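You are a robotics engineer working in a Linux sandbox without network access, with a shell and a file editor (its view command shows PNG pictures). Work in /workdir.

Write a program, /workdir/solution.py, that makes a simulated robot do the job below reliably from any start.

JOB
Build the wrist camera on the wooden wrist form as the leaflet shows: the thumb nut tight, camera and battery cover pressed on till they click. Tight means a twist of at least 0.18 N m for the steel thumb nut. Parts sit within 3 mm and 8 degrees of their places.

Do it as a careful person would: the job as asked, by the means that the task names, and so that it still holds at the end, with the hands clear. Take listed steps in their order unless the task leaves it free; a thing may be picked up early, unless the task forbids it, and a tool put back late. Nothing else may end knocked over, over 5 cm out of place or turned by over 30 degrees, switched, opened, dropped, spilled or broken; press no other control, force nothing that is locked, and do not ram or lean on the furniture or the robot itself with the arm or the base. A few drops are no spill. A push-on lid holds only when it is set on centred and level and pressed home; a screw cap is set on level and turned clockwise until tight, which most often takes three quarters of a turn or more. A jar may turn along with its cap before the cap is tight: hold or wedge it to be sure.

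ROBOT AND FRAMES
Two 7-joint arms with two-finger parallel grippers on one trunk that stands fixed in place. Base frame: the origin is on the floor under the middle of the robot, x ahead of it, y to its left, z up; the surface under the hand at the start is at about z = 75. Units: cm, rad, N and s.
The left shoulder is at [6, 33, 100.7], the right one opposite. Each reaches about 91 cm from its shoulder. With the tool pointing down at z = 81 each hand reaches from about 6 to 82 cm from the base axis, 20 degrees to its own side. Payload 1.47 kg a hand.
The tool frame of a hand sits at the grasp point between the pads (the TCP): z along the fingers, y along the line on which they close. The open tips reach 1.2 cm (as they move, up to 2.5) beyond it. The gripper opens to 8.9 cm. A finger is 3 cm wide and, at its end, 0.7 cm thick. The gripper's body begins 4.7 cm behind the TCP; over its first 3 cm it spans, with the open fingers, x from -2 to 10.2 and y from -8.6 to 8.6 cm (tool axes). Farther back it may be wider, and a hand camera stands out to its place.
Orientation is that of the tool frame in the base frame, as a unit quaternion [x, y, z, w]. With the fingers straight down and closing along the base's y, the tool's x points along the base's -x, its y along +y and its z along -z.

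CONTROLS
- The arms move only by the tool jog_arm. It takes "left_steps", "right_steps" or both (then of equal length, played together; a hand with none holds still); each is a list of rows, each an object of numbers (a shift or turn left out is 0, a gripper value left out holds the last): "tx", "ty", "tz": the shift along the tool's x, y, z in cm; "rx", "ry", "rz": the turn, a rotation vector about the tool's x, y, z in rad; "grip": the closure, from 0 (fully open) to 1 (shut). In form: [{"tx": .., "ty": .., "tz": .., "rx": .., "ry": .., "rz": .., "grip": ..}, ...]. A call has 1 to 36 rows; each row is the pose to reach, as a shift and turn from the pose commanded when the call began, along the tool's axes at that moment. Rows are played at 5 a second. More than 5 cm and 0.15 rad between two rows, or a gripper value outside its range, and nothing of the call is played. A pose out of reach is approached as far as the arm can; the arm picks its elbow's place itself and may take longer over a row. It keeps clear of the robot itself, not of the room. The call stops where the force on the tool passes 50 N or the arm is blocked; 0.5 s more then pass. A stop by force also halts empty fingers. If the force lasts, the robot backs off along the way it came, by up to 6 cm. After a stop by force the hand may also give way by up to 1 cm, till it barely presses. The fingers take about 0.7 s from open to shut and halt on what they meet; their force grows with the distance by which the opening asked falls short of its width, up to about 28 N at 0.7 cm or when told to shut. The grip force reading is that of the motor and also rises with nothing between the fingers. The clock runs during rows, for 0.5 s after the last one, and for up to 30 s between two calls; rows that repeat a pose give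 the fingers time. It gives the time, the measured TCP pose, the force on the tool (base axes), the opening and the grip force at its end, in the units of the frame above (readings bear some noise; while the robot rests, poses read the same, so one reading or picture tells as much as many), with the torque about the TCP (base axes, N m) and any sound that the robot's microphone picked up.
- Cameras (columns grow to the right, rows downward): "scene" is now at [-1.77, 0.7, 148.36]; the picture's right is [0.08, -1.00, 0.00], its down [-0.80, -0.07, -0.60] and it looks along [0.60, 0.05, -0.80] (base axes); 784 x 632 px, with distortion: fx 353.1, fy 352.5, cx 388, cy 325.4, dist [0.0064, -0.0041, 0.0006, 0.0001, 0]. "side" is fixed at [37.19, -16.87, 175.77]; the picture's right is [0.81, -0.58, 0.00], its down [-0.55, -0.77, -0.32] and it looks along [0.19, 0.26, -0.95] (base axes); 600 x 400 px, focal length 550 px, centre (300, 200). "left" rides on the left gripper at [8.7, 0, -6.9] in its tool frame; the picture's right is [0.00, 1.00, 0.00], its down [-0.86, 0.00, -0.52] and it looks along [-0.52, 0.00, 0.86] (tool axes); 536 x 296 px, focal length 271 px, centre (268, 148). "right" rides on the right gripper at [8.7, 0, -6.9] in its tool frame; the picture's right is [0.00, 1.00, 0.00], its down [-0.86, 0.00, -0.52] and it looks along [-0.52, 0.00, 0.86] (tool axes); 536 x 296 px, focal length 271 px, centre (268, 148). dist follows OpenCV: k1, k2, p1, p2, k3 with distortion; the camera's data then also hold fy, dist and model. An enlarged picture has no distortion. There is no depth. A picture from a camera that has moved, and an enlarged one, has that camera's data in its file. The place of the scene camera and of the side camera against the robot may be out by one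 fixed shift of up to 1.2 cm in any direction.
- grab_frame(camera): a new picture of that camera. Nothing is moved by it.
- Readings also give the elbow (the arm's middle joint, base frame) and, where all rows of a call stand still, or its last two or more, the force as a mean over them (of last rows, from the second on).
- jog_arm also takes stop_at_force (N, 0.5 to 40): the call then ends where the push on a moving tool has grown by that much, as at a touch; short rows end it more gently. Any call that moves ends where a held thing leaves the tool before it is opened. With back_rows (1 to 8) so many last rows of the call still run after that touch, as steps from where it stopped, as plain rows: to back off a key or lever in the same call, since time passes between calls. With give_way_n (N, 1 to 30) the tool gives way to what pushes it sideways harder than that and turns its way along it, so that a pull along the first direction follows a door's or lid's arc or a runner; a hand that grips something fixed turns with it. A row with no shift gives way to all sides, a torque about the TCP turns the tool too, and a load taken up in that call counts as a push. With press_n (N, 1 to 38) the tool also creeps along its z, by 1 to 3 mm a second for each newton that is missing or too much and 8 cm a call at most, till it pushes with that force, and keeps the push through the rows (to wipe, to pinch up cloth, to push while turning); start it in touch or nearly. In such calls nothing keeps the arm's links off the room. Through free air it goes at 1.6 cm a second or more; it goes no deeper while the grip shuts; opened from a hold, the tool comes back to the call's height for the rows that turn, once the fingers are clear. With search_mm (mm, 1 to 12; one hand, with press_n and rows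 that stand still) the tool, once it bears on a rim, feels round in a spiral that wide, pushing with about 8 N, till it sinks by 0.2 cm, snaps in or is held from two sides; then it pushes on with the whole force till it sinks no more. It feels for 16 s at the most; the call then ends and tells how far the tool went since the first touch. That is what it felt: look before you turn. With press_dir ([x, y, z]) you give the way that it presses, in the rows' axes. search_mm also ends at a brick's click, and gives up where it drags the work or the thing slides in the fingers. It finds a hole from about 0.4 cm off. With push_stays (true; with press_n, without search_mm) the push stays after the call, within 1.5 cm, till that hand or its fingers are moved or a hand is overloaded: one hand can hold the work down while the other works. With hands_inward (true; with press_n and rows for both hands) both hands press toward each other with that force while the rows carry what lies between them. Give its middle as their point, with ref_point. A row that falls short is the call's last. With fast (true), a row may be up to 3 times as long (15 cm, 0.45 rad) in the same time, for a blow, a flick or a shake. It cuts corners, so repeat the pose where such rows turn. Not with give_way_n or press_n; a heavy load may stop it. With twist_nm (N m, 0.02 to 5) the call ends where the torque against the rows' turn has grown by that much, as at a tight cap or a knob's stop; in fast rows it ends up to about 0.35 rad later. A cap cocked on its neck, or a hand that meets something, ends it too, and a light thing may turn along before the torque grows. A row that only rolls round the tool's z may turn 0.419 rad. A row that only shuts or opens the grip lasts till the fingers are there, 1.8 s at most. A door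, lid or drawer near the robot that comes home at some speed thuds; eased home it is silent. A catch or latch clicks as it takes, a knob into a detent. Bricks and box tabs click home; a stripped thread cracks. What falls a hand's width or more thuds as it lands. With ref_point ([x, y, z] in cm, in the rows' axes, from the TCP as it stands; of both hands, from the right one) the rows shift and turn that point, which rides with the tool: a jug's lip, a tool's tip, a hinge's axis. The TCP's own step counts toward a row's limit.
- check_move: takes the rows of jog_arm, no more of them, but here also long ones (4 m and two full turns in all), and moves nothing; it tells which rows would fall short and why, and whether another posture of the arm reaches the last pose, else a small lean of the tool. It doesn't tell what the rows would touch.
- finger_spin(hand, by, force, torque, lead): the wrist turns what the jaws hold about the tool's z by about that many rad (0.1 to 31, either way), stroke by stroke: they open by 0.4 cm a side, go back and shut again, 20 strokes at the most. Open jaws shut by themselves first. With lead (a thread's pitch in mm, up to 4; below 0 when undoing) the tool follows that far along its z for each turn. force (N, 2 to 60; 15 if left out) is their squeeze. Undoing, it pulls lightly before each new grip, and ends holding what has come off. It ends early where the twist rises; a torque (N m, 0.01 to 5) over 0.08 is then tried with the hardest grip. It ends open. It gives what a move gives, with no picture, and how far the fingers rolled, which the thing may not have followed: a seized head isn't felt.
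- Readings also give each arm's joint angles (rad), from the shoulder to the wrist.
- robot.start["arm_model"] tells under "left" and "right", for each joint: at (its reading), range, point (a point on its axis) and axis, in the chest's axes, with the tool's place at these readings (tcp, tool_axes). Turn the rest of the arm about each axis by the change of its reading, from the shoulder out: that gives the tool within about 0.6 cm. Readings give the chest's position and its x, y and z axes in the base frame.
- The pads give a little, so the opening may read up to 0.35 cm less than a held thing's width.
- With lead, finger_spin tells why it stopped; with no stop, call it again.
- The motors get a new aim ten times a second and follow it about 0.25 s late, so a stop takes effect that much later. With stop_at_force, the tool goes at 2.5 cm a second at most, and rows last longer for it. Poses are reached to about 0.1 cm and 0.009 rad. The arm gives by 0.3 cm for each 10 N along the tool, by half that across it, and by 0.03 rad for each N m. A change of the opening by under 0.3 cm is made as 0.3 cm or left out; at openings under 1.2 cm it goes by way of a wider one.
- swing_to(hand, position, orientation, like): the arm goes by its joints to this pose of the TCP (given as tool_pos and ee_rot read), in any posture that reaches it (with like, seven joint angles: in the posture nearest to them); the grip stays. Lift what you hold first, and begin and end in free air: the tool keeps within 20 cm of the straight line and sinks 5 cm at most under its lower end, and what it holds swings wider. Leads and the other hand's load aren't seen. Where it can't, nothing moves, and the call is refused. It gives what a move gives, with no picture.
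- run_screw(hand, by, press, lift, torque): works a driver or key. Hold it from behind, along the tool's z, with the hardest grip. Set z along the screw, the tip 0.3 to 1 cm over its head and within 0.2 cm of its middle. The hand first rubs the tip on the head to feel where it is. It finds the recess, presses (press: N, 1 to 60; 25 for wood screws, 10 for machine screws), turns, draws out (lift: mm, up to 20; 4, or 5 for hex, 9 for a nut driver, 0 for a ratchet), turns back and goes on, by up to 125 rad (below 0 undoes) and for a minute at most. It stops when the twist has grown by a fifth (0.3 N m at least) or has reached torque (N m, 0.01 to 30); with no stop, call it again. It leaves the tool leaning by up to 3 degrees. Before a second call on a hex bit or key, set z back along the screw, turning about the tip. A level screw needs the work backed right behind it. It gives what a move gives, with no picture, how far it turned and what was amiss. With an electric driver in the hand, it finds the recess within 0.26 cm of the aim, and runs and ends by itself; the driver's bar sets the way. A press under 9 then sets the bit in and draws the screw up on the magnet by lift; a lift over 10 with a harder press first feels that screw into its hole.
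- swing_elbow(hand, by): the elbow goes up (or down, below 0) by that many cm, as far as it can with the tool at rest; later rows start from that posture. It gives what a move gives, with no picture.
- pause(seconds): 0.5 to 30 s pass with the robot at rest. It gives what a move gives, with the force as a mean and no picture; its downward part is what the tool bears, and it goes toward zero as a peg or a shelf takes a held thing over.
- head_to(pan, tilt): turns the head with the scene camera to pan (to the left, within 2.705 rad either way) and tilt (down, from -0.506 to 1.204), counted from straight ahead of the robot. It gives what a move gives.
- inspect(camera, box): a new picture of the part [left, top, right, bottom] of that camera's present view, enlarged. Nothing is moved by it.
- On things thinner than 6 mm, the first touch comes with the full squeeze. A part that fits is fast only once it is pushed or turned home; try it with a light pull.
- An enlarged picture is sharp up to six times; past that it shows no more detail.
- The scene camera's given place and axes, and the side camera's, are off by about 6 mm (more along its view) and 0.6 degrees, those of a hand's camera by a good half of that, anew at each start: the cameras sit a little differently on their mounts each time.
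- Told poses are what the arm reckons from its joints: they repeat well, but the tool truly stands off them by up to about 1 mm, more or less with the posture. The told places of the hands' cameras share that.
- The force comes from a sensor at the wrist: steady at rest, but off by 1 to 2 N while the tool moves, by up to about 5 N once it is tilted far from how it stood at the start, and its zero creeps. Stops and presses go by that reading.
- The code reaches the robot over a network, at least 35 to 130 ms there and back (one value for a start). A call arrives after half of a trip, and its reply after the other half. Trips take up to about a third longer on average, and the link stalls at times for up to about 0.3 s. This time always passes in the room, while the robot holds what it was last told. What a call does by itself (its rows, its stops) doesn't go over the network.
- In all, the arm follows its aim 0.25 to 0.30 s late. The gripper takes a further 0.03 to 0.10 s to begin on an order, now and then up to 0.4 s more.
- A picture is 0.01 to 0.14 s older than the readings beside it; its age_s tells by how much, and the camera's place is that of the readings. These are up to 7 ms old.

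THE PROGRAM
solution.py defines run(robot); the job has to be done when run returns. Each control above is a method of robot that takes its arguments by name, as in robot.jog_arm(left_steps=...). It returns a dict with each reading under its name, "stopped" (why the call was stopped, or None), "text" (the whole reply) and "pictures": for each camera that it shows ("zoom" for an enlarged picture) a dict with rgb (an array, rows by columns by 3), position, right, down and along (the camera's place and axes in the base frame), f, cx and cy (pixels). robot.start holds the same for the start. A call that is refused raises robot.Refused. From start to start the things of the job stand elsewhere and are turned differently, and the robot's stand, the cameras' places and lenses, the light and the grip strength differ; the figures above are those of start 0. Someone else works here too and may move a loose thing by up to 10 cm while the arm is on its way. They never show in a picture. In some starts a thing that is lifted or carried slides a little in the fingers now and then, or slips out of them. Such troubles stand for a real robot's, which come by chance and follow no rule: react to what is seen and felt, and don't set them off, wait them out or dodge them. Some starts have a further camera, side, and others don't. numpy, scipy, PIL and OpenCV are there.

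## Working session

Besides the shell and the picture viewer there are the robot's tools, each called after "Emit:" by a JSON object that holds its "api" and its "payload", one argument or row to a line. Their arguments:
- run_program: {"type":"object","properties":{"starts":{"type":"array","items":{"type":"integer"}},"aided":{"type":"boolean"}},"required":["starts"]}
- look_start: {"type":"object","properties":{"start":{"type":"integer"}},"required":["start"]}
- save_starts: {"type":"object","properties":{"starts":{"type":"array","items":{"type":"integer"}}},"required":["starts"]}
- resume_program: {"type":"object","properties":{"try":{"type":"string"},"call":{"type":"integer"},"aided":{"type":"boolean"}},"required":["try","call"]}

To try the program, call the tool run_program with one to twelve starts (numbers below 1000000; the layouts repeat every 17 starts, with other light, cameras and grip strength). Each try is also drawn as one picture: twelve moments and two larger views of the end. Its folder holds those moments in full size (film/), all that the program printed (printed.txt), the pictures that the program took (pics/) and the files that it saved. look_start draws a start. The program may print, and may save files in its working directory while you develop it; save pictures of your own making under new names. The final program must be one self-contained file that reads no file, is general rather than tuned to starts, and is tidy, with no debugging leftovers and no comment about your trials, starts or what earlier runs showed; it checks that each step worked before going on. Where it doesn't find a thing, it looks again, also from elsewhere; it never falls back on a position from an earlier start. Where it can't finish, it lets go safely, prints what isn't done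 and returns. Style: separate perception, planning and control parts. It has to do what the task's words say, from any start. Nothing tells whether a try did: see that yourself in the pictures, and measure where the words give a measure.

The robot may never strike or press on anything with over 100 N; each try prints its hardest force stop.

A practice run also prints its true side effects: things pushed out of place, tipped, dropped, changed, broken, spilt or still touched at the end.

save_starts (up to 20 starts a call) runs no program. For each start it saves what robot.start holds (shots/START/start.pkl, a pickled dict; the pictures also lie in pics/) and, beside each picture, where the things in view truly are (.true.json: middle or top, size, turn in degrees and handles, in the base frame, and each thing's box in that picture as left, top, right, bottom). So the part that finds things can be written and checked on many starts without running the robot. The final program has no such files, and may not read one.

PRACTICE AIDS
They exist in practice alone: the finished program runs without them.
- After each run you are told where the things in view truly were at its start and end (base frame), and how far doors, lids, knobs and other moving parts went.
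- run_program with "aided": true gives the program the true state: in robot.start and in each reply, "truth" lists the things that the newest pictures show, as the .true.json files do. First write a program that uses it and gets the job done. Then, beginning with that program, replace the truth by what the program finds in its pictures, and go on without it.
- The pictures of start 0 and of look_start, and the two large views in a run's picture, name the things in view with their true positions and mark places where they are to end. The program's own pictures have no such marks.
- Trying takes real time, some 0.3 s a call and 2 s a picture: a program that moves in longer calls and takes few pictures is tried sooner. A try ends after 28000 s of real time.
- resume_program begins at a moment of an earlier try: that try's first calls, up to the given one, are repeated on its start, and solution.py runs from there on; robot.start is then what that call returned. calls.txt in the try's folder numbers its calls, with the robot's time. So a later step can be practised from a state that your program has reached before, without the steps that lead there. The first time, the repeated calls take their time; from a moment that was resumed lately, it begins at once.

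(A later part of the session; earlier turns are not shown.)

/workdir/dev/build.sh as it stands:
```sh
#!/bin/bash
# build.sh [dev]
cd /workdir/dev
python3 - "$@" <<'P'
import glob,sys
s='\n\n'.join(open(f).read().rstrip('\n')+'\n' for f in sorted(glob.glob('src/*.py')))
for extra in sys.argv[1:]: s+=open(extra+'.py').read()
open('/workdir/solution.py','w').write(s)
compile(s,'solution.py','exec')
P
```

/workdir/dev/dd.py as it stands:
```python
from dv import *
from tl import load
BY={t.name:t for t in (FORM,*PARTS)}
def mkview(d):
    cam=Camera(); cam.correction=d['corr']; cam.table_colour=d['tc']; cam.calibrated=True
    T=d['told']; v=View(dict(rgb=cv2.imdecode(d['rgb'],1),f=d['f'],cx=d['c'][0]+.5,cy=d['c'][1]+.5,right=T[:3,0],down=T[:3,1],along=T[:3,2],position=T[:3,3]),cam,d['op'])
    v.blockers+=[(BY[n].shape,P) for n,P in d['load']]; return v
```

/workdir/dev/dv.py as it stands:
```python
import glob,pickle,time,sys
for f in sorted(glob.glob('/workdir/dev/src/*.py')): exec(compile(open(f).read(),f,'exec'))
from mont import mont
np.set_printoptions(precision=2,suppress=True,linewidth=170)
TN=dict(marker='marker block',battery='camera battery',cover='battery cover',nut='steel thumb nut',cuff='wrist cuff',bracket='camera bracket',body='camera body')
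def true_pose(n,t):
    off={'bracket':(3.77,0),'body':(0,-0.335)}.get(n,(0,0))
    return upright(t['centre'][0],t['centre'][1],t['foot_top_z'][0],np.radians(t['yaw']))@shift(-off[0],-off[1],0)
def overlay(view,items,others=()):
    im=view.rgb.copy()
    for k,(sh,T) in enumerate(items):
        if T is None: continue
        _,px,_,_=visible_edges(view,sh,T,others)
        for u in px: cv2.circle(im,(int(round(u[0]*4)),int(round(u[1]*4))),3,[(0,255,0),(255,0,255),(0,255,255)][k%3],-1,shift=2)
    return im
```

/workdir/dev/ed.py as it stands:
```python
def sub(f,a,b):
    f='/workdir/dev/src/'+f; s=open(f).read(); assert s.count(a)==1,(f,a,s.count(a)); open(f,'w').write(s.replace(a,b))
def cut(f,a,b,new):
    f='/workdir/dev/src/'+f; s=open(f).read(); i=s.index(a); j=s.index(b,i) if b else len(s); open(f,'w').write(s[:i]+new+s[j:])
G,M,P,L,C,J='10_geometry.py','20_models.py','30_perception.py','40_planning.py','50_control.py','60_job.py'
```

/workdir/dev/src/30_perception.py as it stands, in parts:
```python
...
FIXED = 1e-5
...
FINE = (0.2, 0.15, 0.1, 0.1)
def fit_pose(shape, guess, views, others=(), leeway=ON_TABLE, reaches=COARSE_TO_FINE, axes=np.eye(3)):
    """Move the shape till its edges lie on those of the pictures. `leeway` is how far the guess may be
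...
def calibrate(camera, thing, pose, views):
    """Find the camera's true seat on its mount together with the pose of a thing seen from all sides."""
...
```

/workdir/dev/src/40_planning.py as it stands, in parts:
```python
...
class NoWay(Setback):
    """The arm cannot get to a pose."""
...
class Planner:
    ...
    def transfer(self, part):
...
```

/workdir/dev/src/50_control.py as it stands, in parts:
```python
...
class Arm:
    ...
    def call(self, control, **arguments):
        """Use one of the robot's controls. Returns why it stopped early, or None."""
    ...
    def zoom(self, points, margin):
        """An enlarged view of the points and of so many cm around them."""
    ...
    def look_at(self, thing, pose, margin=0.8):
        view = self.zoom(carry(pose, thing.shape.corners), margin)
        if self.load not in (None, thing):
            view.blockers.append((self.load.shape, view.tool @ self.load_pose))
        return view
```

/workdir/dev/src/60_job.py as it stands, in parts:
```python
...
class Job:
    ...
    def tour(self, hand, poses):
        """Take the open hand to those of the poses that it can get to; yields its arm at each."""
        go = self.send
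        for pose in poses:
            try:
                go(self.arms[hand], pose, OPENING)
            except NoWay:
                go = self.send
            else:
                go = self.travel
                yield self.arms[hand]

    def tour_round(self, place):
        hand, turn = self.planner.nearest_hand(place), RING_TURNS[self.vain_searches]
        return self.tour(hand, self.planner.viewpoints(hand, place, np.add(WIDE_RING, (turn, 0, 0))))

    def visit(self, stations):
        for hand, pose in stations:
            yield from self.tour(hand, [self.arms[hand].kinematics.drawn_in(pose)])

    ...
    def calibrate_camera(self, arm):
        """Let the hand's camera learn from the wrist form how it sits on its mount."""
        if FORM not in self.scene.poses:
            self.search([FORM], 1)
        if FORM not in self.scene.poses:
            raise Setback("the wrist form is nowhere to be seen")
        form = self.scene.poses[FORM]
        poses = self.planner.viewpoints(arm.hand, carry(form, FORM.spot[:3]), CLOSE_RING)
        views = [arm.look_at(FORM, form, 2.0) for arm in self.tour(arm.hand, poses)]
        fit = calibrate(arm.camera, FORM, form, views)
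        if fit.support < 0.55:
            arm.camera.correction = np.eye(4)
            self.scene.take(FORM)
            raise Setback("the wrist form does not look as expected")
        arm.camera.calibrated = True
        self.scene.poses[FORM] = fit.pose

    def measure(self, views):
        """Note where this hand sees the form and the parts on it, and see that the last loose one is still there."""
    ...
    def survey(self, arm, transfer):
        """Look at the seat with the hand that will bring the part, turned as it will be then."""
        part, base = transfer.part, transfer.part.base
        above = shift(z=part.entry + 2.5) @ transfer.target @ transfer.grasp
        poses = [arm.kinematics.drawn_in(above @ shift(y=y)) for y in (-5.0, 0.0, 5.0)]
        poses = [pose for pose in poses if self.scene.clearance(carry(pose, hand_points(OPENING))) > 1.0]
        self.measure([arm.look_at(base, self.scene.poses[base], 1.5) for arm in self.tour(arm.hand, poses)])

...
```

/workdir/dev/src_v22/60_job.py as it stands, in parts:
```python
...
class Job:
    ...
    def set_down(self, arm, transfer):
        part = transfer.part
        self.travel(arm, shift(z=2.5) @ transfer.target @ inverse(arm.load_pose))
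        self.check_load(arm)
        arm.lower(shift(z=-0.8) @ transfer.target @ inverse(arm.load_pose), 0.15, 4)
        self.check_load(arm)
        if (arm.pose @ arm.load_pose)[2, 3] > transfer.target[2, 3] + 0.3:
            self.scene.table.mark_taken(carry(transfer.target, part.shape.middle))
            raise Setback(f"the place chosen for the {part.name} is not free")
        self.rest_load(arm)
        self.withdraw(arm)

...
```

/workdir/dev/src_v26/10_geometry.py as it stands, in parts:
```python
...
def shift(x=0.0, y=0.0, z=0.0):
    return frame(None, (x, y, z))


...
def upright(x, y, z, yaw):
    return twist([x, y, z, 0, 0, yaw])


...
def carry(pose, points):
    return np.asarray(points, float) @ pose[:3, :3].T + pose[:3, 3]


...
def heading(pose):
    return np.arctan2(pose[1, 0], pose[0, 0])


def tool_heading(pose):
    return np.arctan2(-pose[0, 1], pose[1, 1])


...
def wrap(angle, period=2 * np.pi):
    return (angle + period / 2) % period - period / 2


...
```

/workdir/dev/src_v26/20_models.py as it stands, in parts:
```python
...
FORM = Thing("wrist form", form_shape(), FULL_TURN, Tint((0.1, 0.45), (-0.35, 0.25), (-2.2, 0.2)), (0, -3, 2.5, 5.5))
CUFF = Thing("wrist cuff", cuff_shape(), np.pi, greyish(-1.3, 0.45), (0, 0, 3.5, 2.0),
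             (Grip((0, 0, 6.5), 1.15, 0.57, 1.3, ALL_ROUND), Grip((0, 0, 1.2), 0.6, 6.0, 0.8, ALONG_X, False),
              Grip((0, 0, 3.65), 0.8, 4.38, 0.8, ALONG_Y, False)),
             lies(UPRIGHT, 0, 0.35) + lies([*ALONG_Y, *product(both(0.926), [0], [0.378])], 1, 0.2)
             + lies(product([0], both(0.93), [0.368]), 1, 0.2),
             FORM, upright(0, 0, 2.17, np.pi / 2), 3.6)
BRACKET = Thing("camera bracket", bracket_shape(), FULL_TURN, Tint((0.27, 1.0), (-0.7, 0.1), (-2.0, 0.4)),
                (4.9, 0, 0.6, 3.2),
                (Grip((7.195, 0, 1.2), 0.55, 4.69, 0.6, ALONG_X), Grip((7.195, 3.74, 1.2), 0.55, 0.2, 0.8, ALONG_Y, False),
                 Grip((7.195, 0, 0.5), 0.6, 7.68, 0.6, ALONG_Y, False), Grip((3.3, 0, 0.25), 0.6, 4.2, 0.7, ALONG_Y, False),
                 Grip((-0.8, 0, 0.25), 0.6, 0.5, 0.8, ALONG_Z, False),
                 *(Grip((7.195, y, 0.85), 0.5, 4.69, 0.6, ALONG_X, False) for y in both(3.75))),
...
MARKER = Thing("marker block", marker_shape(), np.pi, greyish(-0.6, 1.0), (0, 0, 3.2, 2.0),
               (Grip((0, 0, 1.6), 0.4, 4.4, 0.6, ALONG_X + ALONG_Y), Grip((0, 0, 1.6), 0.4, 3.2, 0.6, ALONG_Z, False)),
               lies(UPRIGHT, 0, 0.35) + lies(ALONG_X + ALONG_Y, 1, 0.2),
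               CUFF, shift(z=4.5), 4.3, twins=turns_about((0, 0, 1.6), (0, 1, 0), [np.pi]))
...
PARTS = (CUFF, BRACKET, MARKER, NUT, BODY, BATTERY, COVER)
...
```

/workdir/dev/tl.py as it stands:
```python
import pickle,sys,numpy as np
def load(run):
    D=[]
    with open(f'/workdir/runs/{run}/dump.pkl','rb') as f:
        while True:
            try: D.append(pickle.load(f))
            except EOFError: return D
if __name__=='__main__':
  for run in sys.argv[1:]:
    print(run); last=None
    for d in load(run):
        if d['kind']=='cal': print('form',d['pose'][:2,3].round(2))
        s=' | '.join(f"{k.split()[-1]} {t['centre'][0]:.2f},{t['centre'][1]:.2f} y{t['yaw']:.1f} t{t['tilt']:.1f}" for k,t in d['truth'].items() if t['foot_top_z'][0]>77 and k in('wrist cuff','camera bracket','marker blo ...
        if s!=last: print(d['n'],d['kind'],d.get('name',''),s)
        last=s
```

```bash
cd /workdir/dev; python3 - <<'E'
from ed import *
sub(J,'''            else:
                go = self.travel
                yield self.arms[hand]
''','''            else:
                go = self.travel
                yield self.arms[hand]

    def views_of(self, thing, hand, poses, margin):
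        views = [arm.look_at(thing, self.scene.poses[thing], margin) for arm in self.tour(hand, poses)]
        if not views:
            raise NoWay(f"the {hand} hand cannot get a view of the {thing.name}")
        return views
''')
sub(J,'''        views = [arm.look_at(FORM, form, 2.0) for arm in self.tour(arm.hand, poses)]
        fit = calibrate(arm.camera, FORM, form, views)
''','''        fit = calibrate(arm.camera, FORM, form, self.views_of(FORM, arm.hand, poses, 2.0))
''')
sub(J,'''        part, base = transfer.part, transfer.part.base
        above = shift(z=part.entry + 2.5) @ transfer.target @ transfer.grasp
''','''        part = transfer.part
        above = shift(z=part.entry + 2.5) @ transfer.target @ transfer.grasp
''')
sub(J,"self.measure([arm.look_at(base, self.scene.poses[base], 1.5) for arm in self.tour(arm.hand, poses)])","self.measure(self.views_of(part.base, arm.hand, poses, 1.5))")
E
./build.sh trace; cat sm.sh
```

```text
#!/bin/bash
# sm.sh RUN... : compact summary
for r in "$@"; do echo "== $r"; grep -h "SETBACK\|end real\|Traceback\|FOUND\|set down\|DROPPED\|relay\|${X:-zzz}" ../runs/$r/log.txt | grep -v "dropped on purpose" | sed -E 's/ truth c.*yaw[-0-9.]+ (tilt[0-9.]+).*/ T:\1/; s/^\[ *([0-9]+) +[0-9.]+\]/\1/; s/held ov[0-9]+ //; s/\([^)]*\) sup/sup/; s/SETBACK in \w+/!!/; s/ real [0-9]+$//; s/(camera|wrist|thumb|battery) (b|c|n)/\2/g; s/  \[[-0-9. ]+\]//; s/\(([0-9]+)\.[0-9]+,(-?[0-9]+)\.[0-9]+,([0-9]+)\.[0-9]+ yaw[-0-9.]+ tilt([0-9]+)\.[0-9]\)/(\1,\2,\3 t\4)/; s/ out of the fingers//; s/ uv \[.*//; s/  T:tilt/ T/' | cut -c1-130 | paste -sd';' ; done
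```

Emit:
{"api": "run_program", "payload": {
  "starts": [37,41,48,49,50,39],
  "aided": true
}}

```text
start 37: the program ran to its end; ended at 845 s after 570 calls; force stops 0; side effects: none; picture: runs/027_start37/film.png
truly, at the start (base frame, cm): wrist cuff middle [71.9, 6.1, 79.4], turned -178.0 degrees; camera bracket middle [77.5, 22.8, 75.8], turned 39.0 degrees; marker block middle [65.2, 21.5, 76.6], turned -171.0 degrees; camera battery middle [51.3, -14.7, 76.3], turned 160.0 degrees; steel thumb nut middle [55.3, -4.0, 75.7], turned -117.0 degrees; camera body middle [75.9, -11.7, 76.7], turned -108.0 degrees; battery cover middle [70.7, -24.6, 75.8], turned -146.0 degrees
truly, at the end (base frame, cm): wrist cuff middle [63.5, -3.0, 81.6], turned -89.0 degrees; camera bracket middle [63.5, -6.8, 82.0], turned -90.0 degrees; marker block middle [63.5, -3.0, 83.3], turned 91.0 degrees; camera battery middle [63.6, -10.3, 84.6], turned -90.0 degrees; steel thumb nut middle [63.5, -3.0, 85.6], turned -31.0 degrees; camera body middle [63.2, -10.2, 83.4], turned -90.0 degrees; battery cover middle [63.5, -10.2, 85.7], turned 90.0 degrees; cooler fan middle [33.5, 55.0, 75.6], turned -100.0 degrees; drive card middle [45.0, 52.3, 77.1], turned 0.0 degrees; memory stick middle [45.0, 55.9, 77.4], turned -90.0 degrees; card holder middle [45.0, 58.5, 76.0], turned -90.0 degrees; heat sink middle [33.5, 65.0, 76.0], turned -84.0 degrees; black thumb nut middle [55.0, 53.5, 75.7], turned 90.0 degrees; black thumb nut middle [60.5, 53.5, 75.7], turned 90.0 degrees
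Setback: the marker block slipped out of the fingers.
Setback: the thumb nut slipped out of the fingers.
The wrist camera is built.

start 41: the program ran to its end; ended at 653 s after 452 calls; force stops 0; side effects: none; picture: runs/027_start41/film.png
truly, at the start (base frame, cm): wrist cuff middle [52.0, -1.2, 79.4], turned -90.0 degrees; camera bracket middle [55.4, 13.1, 75.8], turned 160.0 degrees; marker block middle [66.1, 21.4, 76.6], turned 177.0 degrees; camera battery middle [59.4, -16.8, 76.3], turned -141.0 degrees; steel thumb nut middle [57.9, -1.2, 75.7], turned -30.0 degrees; camera body middle [75.5, 13.2, 76.7], turned -1.0 degrees; battery cover middle [58.7, -24.4, 75.8], turned 122.0 degrees
truly, at the end (base frame, cm): wrist cuff middle [68.5, 2.0, 81.6], turned 91.0 degrees; camera bracket middle [68.6, -1.8, 82.0], turned -89.0 degrees; marker block middle [68.5, 2.0, 83.3], turned -89.0 degrees; camera battery middle [68.7, -5.2, 84.6], turned 92.0 degrees; steel thumb nut middle [68.5, 2.0, 85.6], turned -53.0 degrees; camera body middle [68.4, -5.2, 83.4], turned -89.0 degrees; battery cover middle [68.7, -5.2, 85.7], turned 91.0 degrees; cooler fan middle [38.5, 60.0, 75.6], turned -100.0 degrees; drive card middle [50.0, 57.3, 77.1], turned 0.0 degrees; memory stick middle [50.0, 60.9, 77.4], turned -90.0 degrees; card holder middle [50.0, 63.5, 76.0], turned -90.0 degrees; heat sink middle [38.5, 70.0, 76.0], turned -84.0 degrees
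The wrist camera is built.

start 48: the program ran to its end; ended at 707 s after 480 calls; force stops 0; side effects: none; picture: runs/027_start48/film.png
truly, at the start (base frame, cm): wrist cuff middle [44.7, 13.8, 79.4], turned -145.0 degrees; camera bracket middle [64.0, 18.4, 75.8], turned 80.0 degrees; marker block middle [52.2, 21.6, 76.6], turned -92.0 degrees; camera battery middle [50.2, -9.8, 76.3], turned 4.0 degrees; steel thumb nut middle [70.4, -23.6, 75.7], turned 50.0 degrees; camera body middle [70.8, -8.2, 76.7], turned 31.0 degrees; battery cover middle [56.4, -18.2, 75.8], turned -55.0 degrees; charging box lid middle [62.5, -39.5, 76.7], turned 0.0 degrees
truly, at the end (base frame, cm): wrist cuff middle [58.5, 2.0, 81.6], turned -89.0 degrees; camera bracket middle [58.7, -1.7, 82.0], turned -88.0 degrees; marker block middle [58.6, 2.1, 83.3], turned -88.0 degrees; camera battery middle [58.8, -5.2, 84.6], turned -89.0 degrees; steel thumb nut middle [58.5, 2.0, 85.6], turned -126.0 degrees; camera body middle [58.4, -5.2, 83.4], turned -89.0 degrees; battery cover middle [58.8, -5.2, 85.7], turned 91.0 degrees; drive card middle [40.0, 57.3, 77.1], turned 0.0 degrees; cooler fan middle [28.5, 60.0, 75.6], turned -100.0 degrees; memory stick middle [40.0, 60.9, 77.4], turned -90.0 degrees; card holder middle [40.0, 63.5, 76.0], turned -90.0 degrees; black thumb nut middle [50.0, 58.5, 75.7], turned 90.0 degrees; heat sink middle [28.5, 70.0, 76.0], turned -84.0 degrees; charging box lid middle [62.5, -39.5, 76.7], turned 0.0 degrees; black thumb nut middle [55.5, 58.5, 75.7], turned 90.0 degrees
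Setback: the camera body slipped out of the fingers.
The wrist camera is built.

start 49: the program ran to its end; ended at 551 s after 426 calls; force stops 0; side effects: none; picture: runs/027_start49/film.png
truly, at the start (base frame, cm): wrist cuff middle [44.2, -4.8, 79.4], turned -109.0 degrees; camera bracket middle [65.2, 27.1, 75.8], turned -5.0 degrees; marker block middle [60.6, 15.9, 76.6], turned 161.0 degrees; camera battery middle [74.7, -25.2, 76.3], turned -28.0 degrees; steel thumb nut middle [45.5, 17.7, 75.7], turned 76.0 degrees; camera body middle [68.7, -6.3, 76.7], turned -166.0 degrees; battery cover middle [59.7, -19.4, 75.8], turned -171.0 degrees; memory stick middle [40.0, 60.9, 77.4], turned -90.0 degrees; drive card middle [40.0, 57.3, 77.1], turned 0.0 degrees; cooler fan middle [28.5, 60.0, 75.6], turned -100.0 degrees; card holder middle [40.0, 63.5, 76.0], turned -90.0 degrees; heat sink middle [28.5, 70.0, 76.0], turned -84.0 degrees; black thumb nut middle [50.0, 58.5, 75.7], turned 90.0 degrees; black thumb nut middle [55.5, 58.5, 75.7], turned 90.0 degrees; charging box lid middle [62.5, -39.5, 76.7], turned 0.0 degrees; main board middle [31.5, 85.0, 77.5], turned -90.0 degrees
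truly, at the end (base frame, cm): wrist cuff middle [58.5, 2.0, 81.6], turned -89.0 degrees; camera bracket middle [58.7, -1.8, 82.0], turned -88.0 degrees; marker block middle [58.5, 2.0, 83.3], turned 92.0 degrees; camera battery middle [58.8, -5.2, 84.6], turned 91.0 degrees; steel thumb nut middle [58.5, 2.0, 85.6], turned 174.0 degrees; camera body middle [58.4, -5.3, 83.4], turned -88.0 degrees; battery cover middle [58.8, -5.2, 85.7], turned -88.0 degrees; drive card middle [40.0, 57.3, 77.1], turned 0.0 degrees; cooler fan middle [28.5, 60.0, 75.6], turned -100.0 degrees; memory stick middle [40.0, 60.9, 77.4], turned -90.0 degrees; card holder middle [40.0, 63.5, 76.0], turned -90.0 degrees; black thumb nut middle [50.0, 58.5, 75.7], turned 90.0 degrees; heat sink middle [28.5, 70.0, 76.0], turned -84.0 degrees; charging box lid middle [62.5, -39.5, 76.7], turned 0.0 degrees; black thumb nut middle [55.5, 58.5, 75.7], turned 90.0 degrees
The wrist camera is built.

start 50: the program ran to its end; ended at 864 s after 583 calls; force stops 0; side effects: none; picture: runs/027_start50/film.png
truly, at the start (base frame, cm): wrist cuff middle [73.8, -2.6, 79.4], turned 126.0 degrees; camera bracket middle [62.3, 23.0, 75.8], turned 178.0 degrees; marker block middle [48.0, 7.1, 76.6], turned 139.0 degrees; camera battery middle [40.7, -33.4, 76.3], turned -28.0 degrees; steel thumb nut middle [72.8, -10.1, 75.7], turned -158.0 degrees; camera body middle [62.6, -21.9, 76.7], turned 21.0 degrees; battery cover middle [53.3, -22.9, 75.8], turned -127.0 degrees
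truly, at the end (base frame, cm): wrist cuff middle [63.5, -3.0, 81.6], turned -89.0 degrees; camera bracket middle [63.5, -6.7, 82.0], turned -89.0 degrees; marker block middle [63.5, -3.0, 83.3], turned -89.0 degrees; camera battery middle [63.5, -10.2, 84.6], turned -89.0 degrees; steel thumb nut middle [63.5, -3.0, 85.6], turned -32.0 degrees; camera body middle [63.2, -10.2, 83.4], turned -89.0 degrees; battery cover middle [63.5, -10.2, 85.7], turned 91.0 degrees; cooler fan middle [33.5, 55.0, 75.6], turned -100.0 degrees; drive card middle [45.0, 52.3, 77.1], turned 0.0 degrees; memory stick middle [45.0, 55.9, 77.4], turned -90.0 degrees; card holder middle [45.0, 58.5, 76.0], turned -90.0 degrees; heat sink middle [33.5, 65.0, 76.0], turned -84.0 degrees; black thumb nut middle [55.0, 53.5, 75.7], turned 90.0 degrees
Setback: the wrist cuff slipped out of the fingers.
Setback: the battery slipped out of the fingers.
The wrist camera is built.

start 39: the program ran to its end; ended at 686 s after 509 calls; force stops 0; side effects: none; picture: runs/027_start39/film.png
truly, at the start (base frame, cm): wrist cuff middle [59.2, 27.1, 79.4], turned -73.0 degrees; camera bracket middle [49.1, 14.8, 75.8], turned -137.0 degrees; marker block middle [74.3, 35.1, 76.6], turned 129.0 degrees; camera battery middle [61.5, 19.0, 76.3], turned 100.0 degrees; steel thumb nut middle [47.6, 2.6, 75.7], turned 28.0 degrees; camera body middle [49.7, -22.5, 76.7], turned 168.0 degrees; battery cover middle [59.5, -22.8, 75.8], turned 14.0 degrees; leaflet middle [85.0, -2.3, 88.3], turned -106.0 degrees; charging box lid middle [67.5, -34.5, 76.7], turned 0.0 degrees
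truly, at the end (base frame, cm): wrist cuff middle [63.5, 7.0, 81.6], turned -89.0 degrees; camera bracket middle [63.5, 3.2, 82.0], turned -91.0 degrees; marker block middle [63.6, 7.0, 83.3], turned 89.0 degrees; camera battery middle [63.5, -0.2, 84.6], turned -91.0 degrees; steel thumb nut middle [63.5, 7.0, 85.6], turned 157.0 degrees; camera body middle [63.1, -0.2, 83.4], turned -91.0 degrees; battery cover middle [63.5, -0.2, 85.7], turned -91.0 degrees; drive card middle [45.0, 62.3, 77.1], turned 0.0 degrees; cooler fan middle [33.5, 65.0, 75.6], turned -100.0 degrees; card holder middle [45.0, 68.5, 76.0], turned -90.0 degrees
Setback: the battery cover slipped out of the fingers.
The wrist camera is built.
```

```bash
cd /workdir/dev; for r in 027_start48 027_start49 027_start39 027_start37; do echo == $r; grep -h "assembly" ../runs/$r/log.txt | sed -E 's/ov\[[0-9, ]+\] //; s/\[ *([0-9]+) +[0-9.]+\] assembly/\1/; s/ s[0-9.]+\/[0-9.]+//g; s/\([0-9.,-]+ yaw/(/; s/ tilt0.0\)//' | cut -c1-150 | sed -n '3,10p'; done; n=$(grep -n "twist_nm" ../runs/027_start49/log.txt | tail -1 | cut -d: -f1); sed -n "$((n-1)),$((n+26))p" ../runs/027_start49/log.txt | sed -E 's/ q \[.*\] \[/ [/' | cut -c1-150
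```

```text
== 027_start48
126 (-0.4 0.82 cuff [ 0.032 -0.026] 90.4
154 (-0.4 0.78 cuff [ 0.016 -0.021] 90.1 | bracket [ 0.059 -0.015] -89.8
162 (-0.1 0.73 cuff [ 0.027 -0.023] 90.2 | bracket [0.089 0.001] -90.0
189 (-0.1 0.67 cuff [ 0.031 -0.008] 90.0 | bracket [0.089 0.001] -90.0 | block [ 0.101 -0.013] 90.6
198 (-0.2 0.74 cuff [0.038 0.01 ] 90.2 | bracket [0.093 0.027] -89.9 | block [0.109 0.01 ] 90.6
327 (0.2 0.68 cuff [ 0.054 -0.005] 90.6 | bracket [0.096 0.021] -89.6 | block [0.104 0.018] 91.4 | nut [ 0.039 -0.003] 90.2
335 (0.6 0.76 cuff [0.018 0.008] 90.6 | bracket [0.102 0.007] -89.3 | block [0.104 0.028] 91.2 | nut [ 0.039 -0.008] 90.2
383 (0.6 0.80 cuff [0.004 0.009] 90.5 | bracket [0.105 0.005] -89.3 | block [0.105 0.028] 91.2 | nut [ 0.038 -0.015] 90.2
== 027_start49
125 (0.3 0.76 cuff [-0.031  0.004] 89.9
152 (0.4 0.70 cuff [-0.043  0.028] 89.8 | bracket [ 0.001 -0.008] -90.0
160 (0.4 0.76 cuff [-0.019  0.015] 89.6 | bracket [ 0.027 -0.014] -90.0
187 (0.3 0.70 cuff [-0.022  0.004] 89.6 | bracket [ 0.034 -0.014] -90.1 | block [0.038 0.02 ] 89.6
195 (0.4 0.78 cuff [-0.011 -0.004] 89.6 | bracket [ 0.052 -0.031] -90.1 | block [0.047 0.038] 89.5
319 (1.5 0.67 cuff [-0.01   0.007] 89.5 | bracket [ 0.069 -0.016] -89.7 | block [0.015 0.035] 90.4 | nut [0.017 0.007] 89.6
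328 (1.6 0.76 cuff [-0.013  0.011] 89.7 | bracket [ 0.039 -0.043] -89.4 | block [0.008 0.04 ] 90.4 | nut [0.022 0.013] 89.6
354 (1.5 0.76 cuff [-0.007  0.019] 89.7 | bracket [ 0.037 -0.034] -89.2 | block [0.01  0.047] 90.3 | nut [0.012 0.022] 89.6 | body [ 0.109 -7.247] -89
== 027_start39
147 (0.1 0.84 cuff [ 0.012 -0.009] 89.9
174 (0.1 0.74 cuff [-0.019  0.033] 90.1 | bracket [ 0.026 -0.039] -90.1
182 (0.2 0.82 cuff [-0.013  0.022] 89.9 | bracket [ 0.027 -0.039] -90.2
209 (0.0 0.65 cuff [-0.008  0.03 ] 90.2 | bracket [0.038 0.011] -90.3 | block [ 0.064 -0.028] 90.3
217 (-0.1 0.77 cuff [-0.005  0.029] 90.0 | bracket [0.043 0.011] -90.3 | block [ 0.066 -0.037] 90.4
346 (-0.1 0.75 cuff [0.001 0.017] 90.3 | bracket [0.082 0.011] -90.8 | block [ 0.053 -0.018] 89.6 | nut [0.024 0.002] 90.0
355 (-0.1 0.68 cuff [ 0.007 -0.006] 90.4 | bracket [ 0.071 -0.034] -90.7 | block [ 0.043 -0.052] 89.5 | nut [ 0.039 -0.01 ] 90.0
386 (0.2 0.77 cuff [ 0.02  -0.016] 90.9 | bracket [ 0.056 -0.031] -90.7 | block [ 0.045 -0.023] 89.4 | nut [0.032 0.001] 90.0 | body [-0.014 -7.232] -
== 027_start37
143 (0.1 0.84 cuff [0.02  0.019] 90.2
171 (0.1 0.84 cuff [0.019 0.038] 90.2 | bracket [0.023 0.009] -89.8
180 (0.1 0.79 cuff [0.01  0.043] 90.2 | bracket [0.013 0.   ] -89.8
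226 (0.0 0.78 cuff [0.011 0.035] 90.0 | bracket [0.005 0.001] -89.8
253 (-0.0 0.79 cuff [0.003 0.034] 89.9 | bracket [-0.018  0.001] -89.7 | block [0.031 0.038] 90.0
262 (0.1 0.79 cuff [0.004 0.025] 90.0 | bracket [ 0.012 -0.015] -89.9 | block [0.056 0.085] 89.8
308 (0.0 0.81 cuff [0.004 0.04 ] 90.0 | bracket [0.008 0.01 ] -89.8 | block [0.066 0.057] 89.9
443 (0.2 0.71 cuff [-0.003  0.042] 90.0 | bracket [0.008 0.01 ] -89.8 | block [0.045 0.003] 90.4 | nut [0.04  0.035] 90.0
[ 294  391.4]    jog_arm left 1 {} -> [58.56, 1.91, 87.7] w 2.81 F [0.0, -0.2, 0.0] M [0.01, 0.0, 0.01] [] 
[ 295  393.4]    jog_arm left 8 {'twist_nm': 0.08} -> [58.48, 1.92, 87.7] w 2.81 F [0.2, -0.4, -0.3] M [0.07, 0.01, -0.09] ['stopped in row 7 (left ha
[ 296  394.4]    jog_arm left 1 {} -> [58.48, 1.92, 87.71] w 4.0 F [-0.3, -0.2, -0.3] M [0.02, -0.05, 0.0] [] 
[ 297  395.2]    jog_arm left 1 {} -> [58.47, 1.92, 87.69] w 4.0 F [-0.3, -0.2, -0.2] M [0.02, -0.05, 0.0] [] 
[ 298  396.9]    jog_arm left 6 {} -> [58.54, 1.98, 87.79] w 4.0 F [0.1, 0.1, -0.4] M [-0.02, 0.01, -0.02] [] 
[ 299  397.9]    jog_arm left 1 {} -> [58.53, 1.98, 87.78] w 2.72 F [0.0, -0.2, -0.3] M [0.01, -0.02, -0.01] [] 
[ 300  398.7]    jog_arm left 1 {} -> [58.52, 1.96, 87.78] w 2.72 F [-0.7, -0.2, 0.0] M [0.02, -0.03, 0.04] [] 
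[ 301  399.4]    jog_arm left 1 {} -> [58.51, 1.96, 87.78] w 2.72 F [-0.3, 0.1, 0.0] M [-0.05, -0.02, 0.11] [] 
[ 302  400.2]    jog_arm left 1 {} -> [58.51, 1.96, 87.78] w 2.72 F [-0.4, -0.1, -0.3] M [-0.03, -0.03, 0.11] [] 
[ 303  400.9]    jog_arm left 1 {} -> [58.51, 1.96, 87.78] w 2.72 F [-0.1, -0.3, -0.2] M [0.02, -0.01, 0.18] [] 
[ 304  401.7]    jog_arm left 1 {} -> [58.51, 1.96, 87.78] w 2.72 F [0.0, -0.2, -0.2] M [0.01, 0.02, 0.16] [] 
[ 305  402.5]    jog_arm left 1 {} -> [58.51, 1.96, 87.78] w 2.72 F [0.0, -0.1, -0.1] M [-0.03, 0.03, 0.19] [] 
[ 306  403.2]    jog_arm left 1 {} -> [58.5, 1.96, 87.78] w 2.72 F [-0.1, -0.3, 0.1] M [0.02, 0.01, 0.18] [] 
[ 307  404.0]    jog_arm left 1 {} -> [58.5, 1.96, 87.78] w 2.72 F [-0.3, 0.0, -0.2] M [-0.02, -0.04, 0.22] [] 
[ 308  404.8]    jog_arm left 1 {} -> [58.5, 1.96, 87.78] w 2.72 F [-0.3, -0.3, 0.0] M [-0.01, -0.03, 0.27] [] 
[ 309  405.5]    jog_arm left 1 {} -> [58.5, 1.96, 87.78] w 2.72 F [-0.4, -0.1, -0.1] M [0.01, -0.05, 0.06] [] 
[ 310  406.3]    jog_arm left 1 {} -> [58.49, 1.94, 87.78] w 2.72 F [-0.2, 0.1, 0.1] M [-0.04, -0.02, -0.02] [] 
[ 311  407.0]    jog_arm left 1 {} -> [58.56, 1.94, 87.78] w 2.72 F [-1.0, -0.4, 0.1] M [0.01, -0.03, -0.03] [] 
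[ 312  407.8]    jog_arm left 1 {} -> [58.53, 1.94, 87.78] w 2.72 F [-0.5, -0.1, 0.1] M [0.01, 0.0, -0.05] [] 
[ 313  408.6]    jog_arm left 1 {} -> [58.5, 1.94, 87.78] w 2.72 F [-0.6, 0.0, -0.3] M [0.02, 0.01, -0.18] [] 
[ 314  409.5]    jog_arm left 1 {} -> [58.51, 1.95, 87.78] w 3.92 F [-0.1, 0.0, -0.4] M [-0.01, -0.01, -0.01] [] 
[ 315  410.9]    jog_arm left 4 {} -> [58.56, 1.92, 89.86] w 3.92 F [0.2, 0.1, -0.5] M [-0.03, 0.02, 0.0] [] 
[ 316  414.2]    jog_arm left 14 {} -> [60.49, -1.46, 91.68] w 8.88 F [0.0, 0.3, -0.3] M [-0.05, 0.0, -0.02] [] 
[ 318  415.4]    jog_arm left 2 {} -> [56.47, 5.44, 91.74] w 8.88 F [-0.3, -0.3, 0.1] M [0.04, -0.05, -0.01] [] 
[ 319  415.4] assembly ov[49, 50] (58.51,2.08,74.93 yaw1.5 tilt0.0) 0.67 cuff [-0.01   0.007] 89.5 s0.79/0.0 | bracket [ 0.069 -0.016] -89.7 s0.79/0.1
[ 319  415.4] fit[inspect] ov51 thumb nut (58.52,2.08,84.82 yaw91.1 tilt0.2) sup 0.65 seen 0.97 moved [-0.005  0.006  0.015  0.    -0.003  0.   ]  tru
[ 319  415.4] misfit nut [0.028 0.003]
[ 320  418.0]    jog_arm left 3 {} -> [55.19, 6.23, 102.18] w 8.88 F [0.1, -0.2, -0.5] M [0.03, 0.03, -0.01] [] 
```

View /workdir/runs/027_start49/film.png

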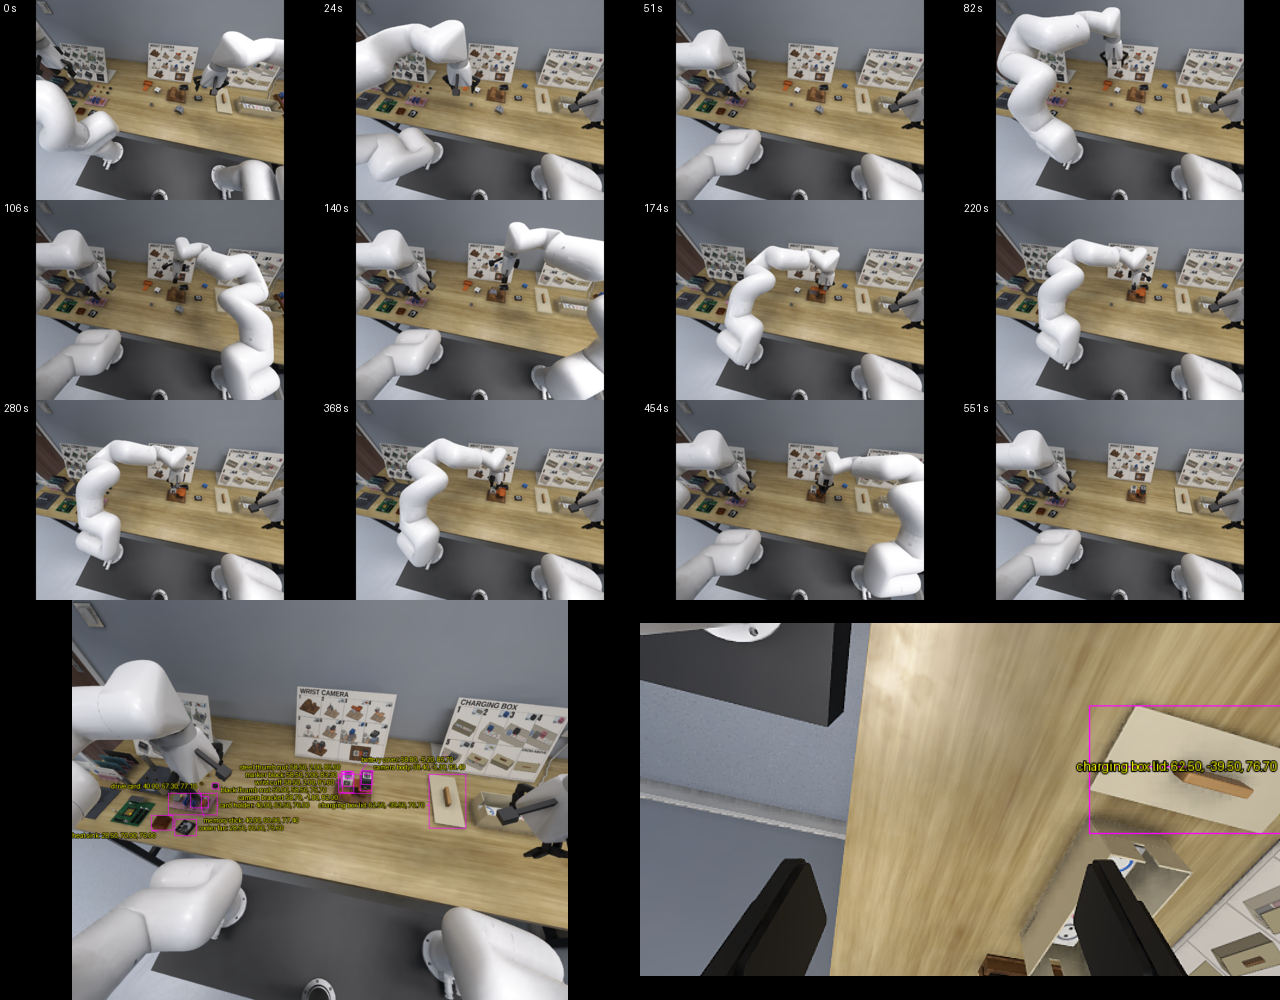

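```bash
cd /workdir/dev; grep -h "truly, at the end\|end real" ../runs/02[3-7]*/log.txt | sed -E 's/.*cuff truth c\[([^]]*)\] yaw([-0-9.]+).*bracket truth c\[([^]]*)\] yaw([-0-9.]+).*block truth c\[[^]]*\] yaw([-0-9.]+).*battery truth c\[([^]]*)\].*/cuff \1 \2 br \4 mk \5 bat \6/' ; grep -n "fit\[grasp\].*nut" ../runs/027_start49/log.txt ../runs/027_start48/log.txt ../runs/027_start37/log.txt| cut -c1-90; cat ../start0/pics/000_scene.json | head -30; ls ../start0 ../start0/pics
```

```text
cuff 63.5, -3.0, 81.6 -89.0 br -91.0 mk -91.0 bat 63.4, -10.2, 84.6
cuff 58.5, -3.0, 81.6 91.0 br -88.0 mk -88.0 bat 58.9, -10.3, 84.6
cuff 63.5, 12.0, 81.6 -89.0 br -89.0 mk 91.0 bat 63.7, 4.7, 84.6
cuff 58.5, 2.0, 81.6 -89.0 br -88.0 mk -88.0 bat 58.9, -5.1, 84.6
cuff 58.5, 2.0, 81.6 -89.0 br -91.0 mk 89.0 bat 58.5, -5.1, 84.6
cuff 58.5, 2.0, 81.6 -89.0 br -88.0 mk -88.0 bat 58.9, -5.1, 84.6
cuff 63.5, 7.0, 81.6 -89.0 br -90.0 mk -90.0 bat 63.7, -0.2, 84.6
cuff 63.5, -8.0, 81.6 -89.0 br -91.0 mk -90.0 bat 63.3, -15.2, 84.6
cuff 56.0, 18.6, 76.9 141.0 br 96.0 mk -50.0 bat 66.2, -24.7, 76.3
cuff 58.5, 2.0, 81.6 -89.0 br -88.0 mk 92.0 bat 58.9, -5.2, 84.6
cuff 58.5, -3.0, 81.6 -89.0 br -91.0 mk -90.0 bat 58.4, -10.1, 84.6
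cuff 63.5, -3.0, 81.6 91.0 br -154.0 mk -171.0 bat 51.0, -14.9, 76.3
cuff 63.5, 7.0, 81.6 -89.0 br -88.0 mk 92.0 bat 63.9, -0.2, 84.6
cuff 68.4, 2.0, 81.6 90.0 br -94.0 mk 177.0 bat 59.4, -16.8, 76.3
cuff 58.5, 2.0, 81.6 91.0 br -88.0 mk -90.0 bat 58.9, -5.2, 84.6
cuff 58.6, 12.0, 81.6 91.0 br -90.0 mk -90.0 bat 58.4, 4.9, 84.6
cuff 63.5, -3.0, 81.6 91.0 br -86.0 mk -86.0 bat 51.3, -14.7, 76.3
cuff 68.6, 1.9, 81.6 90.0 br -90.0 mk -90.0 bat 59.4, -16.8, 76.3
cuff 63.5, -3.0, 81.6 -89.0 br -90.0 mk 91.0 bat 63.6, -10.3, 84.6
cuff 63.5, 7.0, 81.6 -89.0 br -91.0 mk 89.0 bat 63.5, -0.2, 84.6
cuff 68.5, 2.0, 81.6 91.0 br -89.0 mk -89.0 bat 68.7, -5.2, 84.6
cuff 58.5, 2.0, 81.6 -89.0 br -88.0 mk -88.0 bat 58.8, -5.2, 84.6
cuff 58.5, 2.0, 81.6 -89.0 br -88.0 mk 92.0 bat 58.8, -5.2, 84.6
cuff 63.5, -3.0, 81.6 -89.0 br -89.0 mk -89.0 bat 63.5, -10.2, 84.6
../runs/027_start49/log.txt:186:[ 204  254.1] fit[grasp] ov44 thumb nut (45.68,17.85,75.00
../runs/027_start48/log.txt:188:[ 207  279.6] fit[grasp] ov44 thumb nut (70.50,-23.65,75.0
../runs/027_start37/log.txt:252:[ 271  404.6] fit[grasp] ov61 thumb nut (55.20,-3.96,75.00
../runs/027_start37/log.txt:294:[ 317  482.8] fit[grasp] ov73 thumb nut (54.53,-4.42,75.00
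{"position": [-1.77, 0.7, 148.36], "right": [0.0833, -0.9965, 0.0], "down": [-0.7981, -0.0667, -0.5988], "along": [0.5967, 0.0499, -0.8009], "f": 353.1, "cx": 388.0, "cy": 325.4, "fy": 352.5, "dist": [0.0064, -0.0041, 0.0006, 0.0001, 0], "model": "radial", "age_s": 0.044}../start0:
pics

../start0/pics:
000_left.json
000_left.png
000_right.json
000_right.png
000_scene.json
000_scene.png
000_side.json
000_side.png
```

View /workdir/start0/pics/000_side.png

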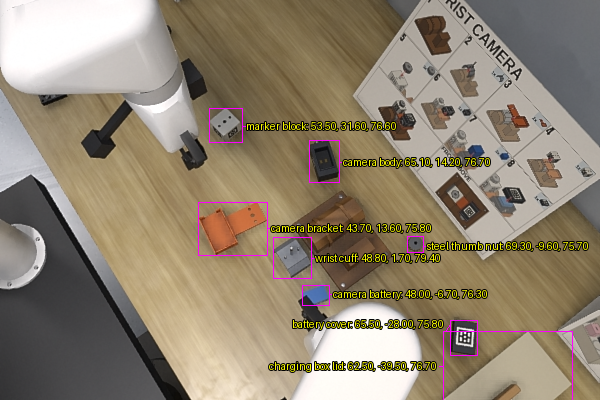

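```bash
cd /workdir/dev; cat xbase.py | head -40; cat mB.py | head -20; sed -n '288,298p' ../runs/027_start49/calls.txt | cut -c1-140; python3 - <<'E'
from dd import *
for d in load('027_start49'):
    if d['kind'] in('cal','assembly'): print(d['kind'],d['n'],list(d.get('poses',{})))
E
```

```text
import numpy as np, pickle, time
from scipy.spatial.transform import Rotation as Rot
def down(yaw):
    return Rot.from_euler('z',yaw).as_matrix()@np.diag([-1.,1,-1])
class X:
    def __init__(s,robot):
        s.r=robot; s.last=robot.start; s.shots=[]
    def pose(s,h):
        return np.array(s.last[h+'_tool_pos']),Rot.from_quat(s.last[h+'_ee_rot']).as_matrix()
    def jog(s,h,rows,**k):
        s.last=s.r.jog_arm(**{h+'_steps':rows},**k); return s.last
    def move(s,h,p,R=None,grip=None,step=4.0,**k):
        p0,R0=s.pose(h)
        if R is None: R=R0
        d=R0.T@(np.array(p)-p0); w=Rot.from_matrix(R0.T@R).as_rotvec()
        n=int(max(1,np.ceil(np.linalg.norm(d)/step),np.ceil(np.linalg.norm(w)/0.14)))
        rows=[]
        for i in range(1,n+1):
            r=dict(zip(['tx','ty','tz','rx','ry','rz'],map(float,np.r_[d,w]*i/n)))
            if grip is not None: r['grip']=grip
            rows.append(r)
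        return s.jog(h,rows,**k)
    def swing(s,h,p,R,**k):
        s.last=s.r.swing_to(hand=h,position=list(map(float,p)),orientation=list(map(float,Rot.from_matrix(R).as_quat())),**k); return s.last
    def zoom(s,h,pt,rad,tag):
        f=s.r.grab_frame(camera=h)['pictures'][h]
        d=np.array(pt)-f['position']; z=d@f['along']
        u=f['cx']+f['f']*(d@f['right'])/z; v=f['cy']+f['f']*(d@f['down'])/z
        r=f['f']*rad/z
        box=[int(max(0,u-r*1.81)),int(max(0,v-r)),int(min(536,u+r*1.81)),int(min(296,v+r))]
        zz=s.r.inspect(camera=h,box=box)['pictures']['zoom']
        s.shots.append(dict(tag=tag,hand=h,full=f,zoom=zz,box=box,pose=s.pose(h),q=s.last[h+'_joint angles']))
    def save(s):
        pickle.dump(s.shots,open('shots.pkl','wb'))

MODE='B';SEED=0
288 382.9 s jog_arm
289 383.8 s jog_arm
290 386.4 s jog_arm
291 387.4 s jog_arm
292 388.1 s jog_arm
293 390.3 s jog_arm
294 391.4 s jog_arm
295 393.4 s jog_arm
296 394.4 s jog_arm
297 395.2 s jog_arm
298 396.9 s jog_arm
cal 29 []
cal 42 []
assembly 90 ['wrist form']
assembly 116 ['wrist form', 'wrist cuff']
assembly 125 ['wrist form', 'wrist cuff']
assembly 152 ['wrist form', 'wrist cuff', 'camera bracket']
assembly 160 ['wrist form', 'wrist cuff', 'camera bracket']
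assembly 187 ['wrist form', 'wrist cuff', 'camera bracket', 'marker block']
assembly 195 ['wrist form', 'wrist cuff', 'camera bracket', 'marker block']
assembly 319 ['wrist form', 'wrist cuff', 'camera bracket', 'marker block', 'thumb nut']
assembly 328 ['wrist form', 'wrist cuff', 'camera bracket', 'marker block', 'thumb nut']
assembly 354 ['wrist form', 'wrist cuff', 'camera bracket', 'marker block', 'thumb nut', 'camera body']
assembly 362 ['wrist form', 'wrist cuff', 'camera bracket', 'marker block', 'thumb nut', 'camera body']
assembly 389 ['wrist form', 'wrist cuff', 'camera bracket', 'marker block', 'thumb nut', 'camera body', 'battery']
assembly 397 ['wrist form', 'wrist cuff', 'camera bracket', 'marker block', 'thumb nut', 'camera body', 'battery']
assembly 424 ['wrist form', 'wrist cuff', 'camera bracket', 'marker block', 'thumb nut', 'camera body', 'battery', 'battery cover']
```

```bash
cd /workdir/dev; cat > mkx.py <<'E'
# mkx.py RUN ncal nasm hand body.py : experiment with the state of a run
from dd import *
run,ncal,nasm,hand,body=sys.argv[1:6]
D=load(run); c=[d for d in D if d['kind']=='cal'][0 if hand=='left' else 1]['views'][0]; a=[d for d in D if d['kind']=='assembly' and d['n']==int(nasm)][0]
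s=f"\nCORR=np.array({c['corr'].tolist()});TC=np.array({c['tc'].tolist()});HAND={hand!r}\nPOSES={ {k:v.tolist() for k,v in a['poses'].items()} }\n"+open(body).read()
open('xgen.py','w').write(s)
E
cat > xw.py <<'E'
def run(robot):
    BY={t.name:t for t in (FORM,*PARTS)}
    arm=Arm(robot,HAND); arm.camera.correction=CORR; arm.camera.table_colour=TC; arm.camera.calibrated=True
    P={BY[k]:np.array(v) for k,v in POSES.items()}; F=P[FORM]; h0=None; n=[0]
    def show(tag):
        nonlocal h0
        view=arm.zoom(np.r_[carry(P[BRACKET],BRACKET.shape.corners),carry(P[CUFF],CUFF.shape.corners)],0.8); out=[]
        r=robot.grab_frame(camera=HAND); T={t['name']:t for t in r.get('truth') or []}
        for th in (CUFF,BRACKET,MARKER):
            others=[(t.shape,p) for t,p in P.items() if t is not th]
            f=max((fit_pose(th.shape,P[th]@upright(0,0,0,y),[view],others,(0.05,0.05,0.02,FIXED,FIXED,0.05),(0.3,*FINE)) for y in (-.04,0,.04)),key=lambda f:f.support)
            out.append(f"{np.degrees(wrap(heading(f.pose)-heading(P[th]))):5.1f}({f.support:.2f}/{f.seen:.2f})")
        if n[0]==0: cv2.imwrite('v0.png',view.rgb[...,::-1])
        n[0]+=1
        h=np.degrees(tool_heading(arm.pose)); h0=h if h0 is None else h0
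        print(tag,f"tool {h-h0:5.1f} M {arm.twist:5.2f}",*out,[T[k]['yaw'] if k in T else None for k in('wrist cuff','camera bracket','marker block','steel thumb nut')])
    def step(a): arm.call("jog_arm",**{f"{HAND}_steps":[{"rz":a}]}); show(f'{a:6.3f}')
    show(' start')
    for _ in range(14):
        step(.05)
        if arm.twist>.27: break
    for _ in range(9): step(-.015)
    for _ in range(10):
        step(.015)
        if arm.twist>.3: break
E
python3 mkx.py 027_start49 0 195 left xw.py && ./build.sh xgen
```

```text
(no output)
```

Emit:
{"api": "resume_program", "payload": {
  "try": "027_start49",
  "call": 299,
  "aided": true
}}

```text
start 49: the program crashed; ended at 398 s after 0 calls; force stops 0; side effects: wc nut is still touched; picture: runs/028_start49/film.png
truly, at the start (base frame, cm): wrist cuff middle [44.2, -4.8, 79.4], turned -109.0 degrees; camera bracket middle [65.2, 27.1, 75.8], turned -5.0 degrees; marker block middle [60.6, 15.9, 76.6], turned 161.0 degrees; camera battery middle [74.7, -25.2, 76.3], turned -28.0 degrees; steel thumb nut middle [45.5, 17.7, 75.7], turned 76.0 degrees; camera body middle [68.7, -6.3, 76.7], turned -166.0 degrees; battery cover middle [59.7, -19.4, 75.8], turned -171.0 degrees; memory stick middle [40.0, 60.9, 77.4], turned -90.0 degrees; drive card middle [40.0, 57.3, 77.1], turned 0.0 degrees; cooler fan middle [28.5, 60.0, 75.6], turned -100.0 degrees; card holder middle [40.0, 63.5, 76.0], turned -90.0 degrees; heat sink middle [28.5, 70.0, 76.0], turned -84.0 degrees; black thumb nut middle [50.0, 58.5, 75.7], turned 90.0 degrees; black thumb nut middle [55.5, 58.5, 75.7], turned 90.0 degrees; charging box lid middle [62.5, -39.5, 76.7], turned 0.0 degrees; main board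 middle [31.5, 85.0, 77.5], turned -90.0 degrees
truly, at the end (base frame, cm): wrist cuff middle [58.6, 2.0, 81.6], turned -89.0 degrees; camera bracket middle [58.7, -1.8, 82.0], turned -89.0 degrees; marker block middle [58.5, 2.1, 83.3], turned 91.0 degrees; camera battery middle [74.7, -25.2, 76.3], turned -28.0 degrees; steel thumb nut middle [58.6, 2.0, 85.6], turned -164.0 degrees; camera body middle [68.7, -6.3, 76.7], turned -166.0 degrees; battery cover middle [59.7, -19.4, 75.8], turned -171.0 degrees; leaflet middle [86.0, 8.5, 88.3], turned -88.0 degrees; charging box lid middle [62.5, -39.5, 76.7], turned 0.0 degrees
Traceback (most recent call last):
  File "solution.py", line 2221, in run
    show(' start')
    ~~~~^^^^^^^^^^
  File "solution.py", line 2210, in show
    view=arm.zoom(np.r_[carry(P[BRACKET],BRACKET.shape.corners),carry(P[CUFF],CUFF.shape.corners)],0.8); out=[]
  File "solution.py", line 1721, in zoom
    wide = self.robot.start["pictures"][self.hand]
           ~~~~~~~~~~~~~~~~~~~~~~~~~~~~^^^^^^^^^^^
KeyError: 'left'
```

```bash
cd /workdir/dev; sed -i 's/^    arm=Arm(robot,HAND);/    robot.start["pictures"]=robot.grab_frame(camera=HAND)["pictures"]\n    arm=Arm(robot,HAND);/' xw.py; python3 mkx.py 027_start49 0 195 left xw.py && ./build.sh xgen
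```

```text
(no output)
```

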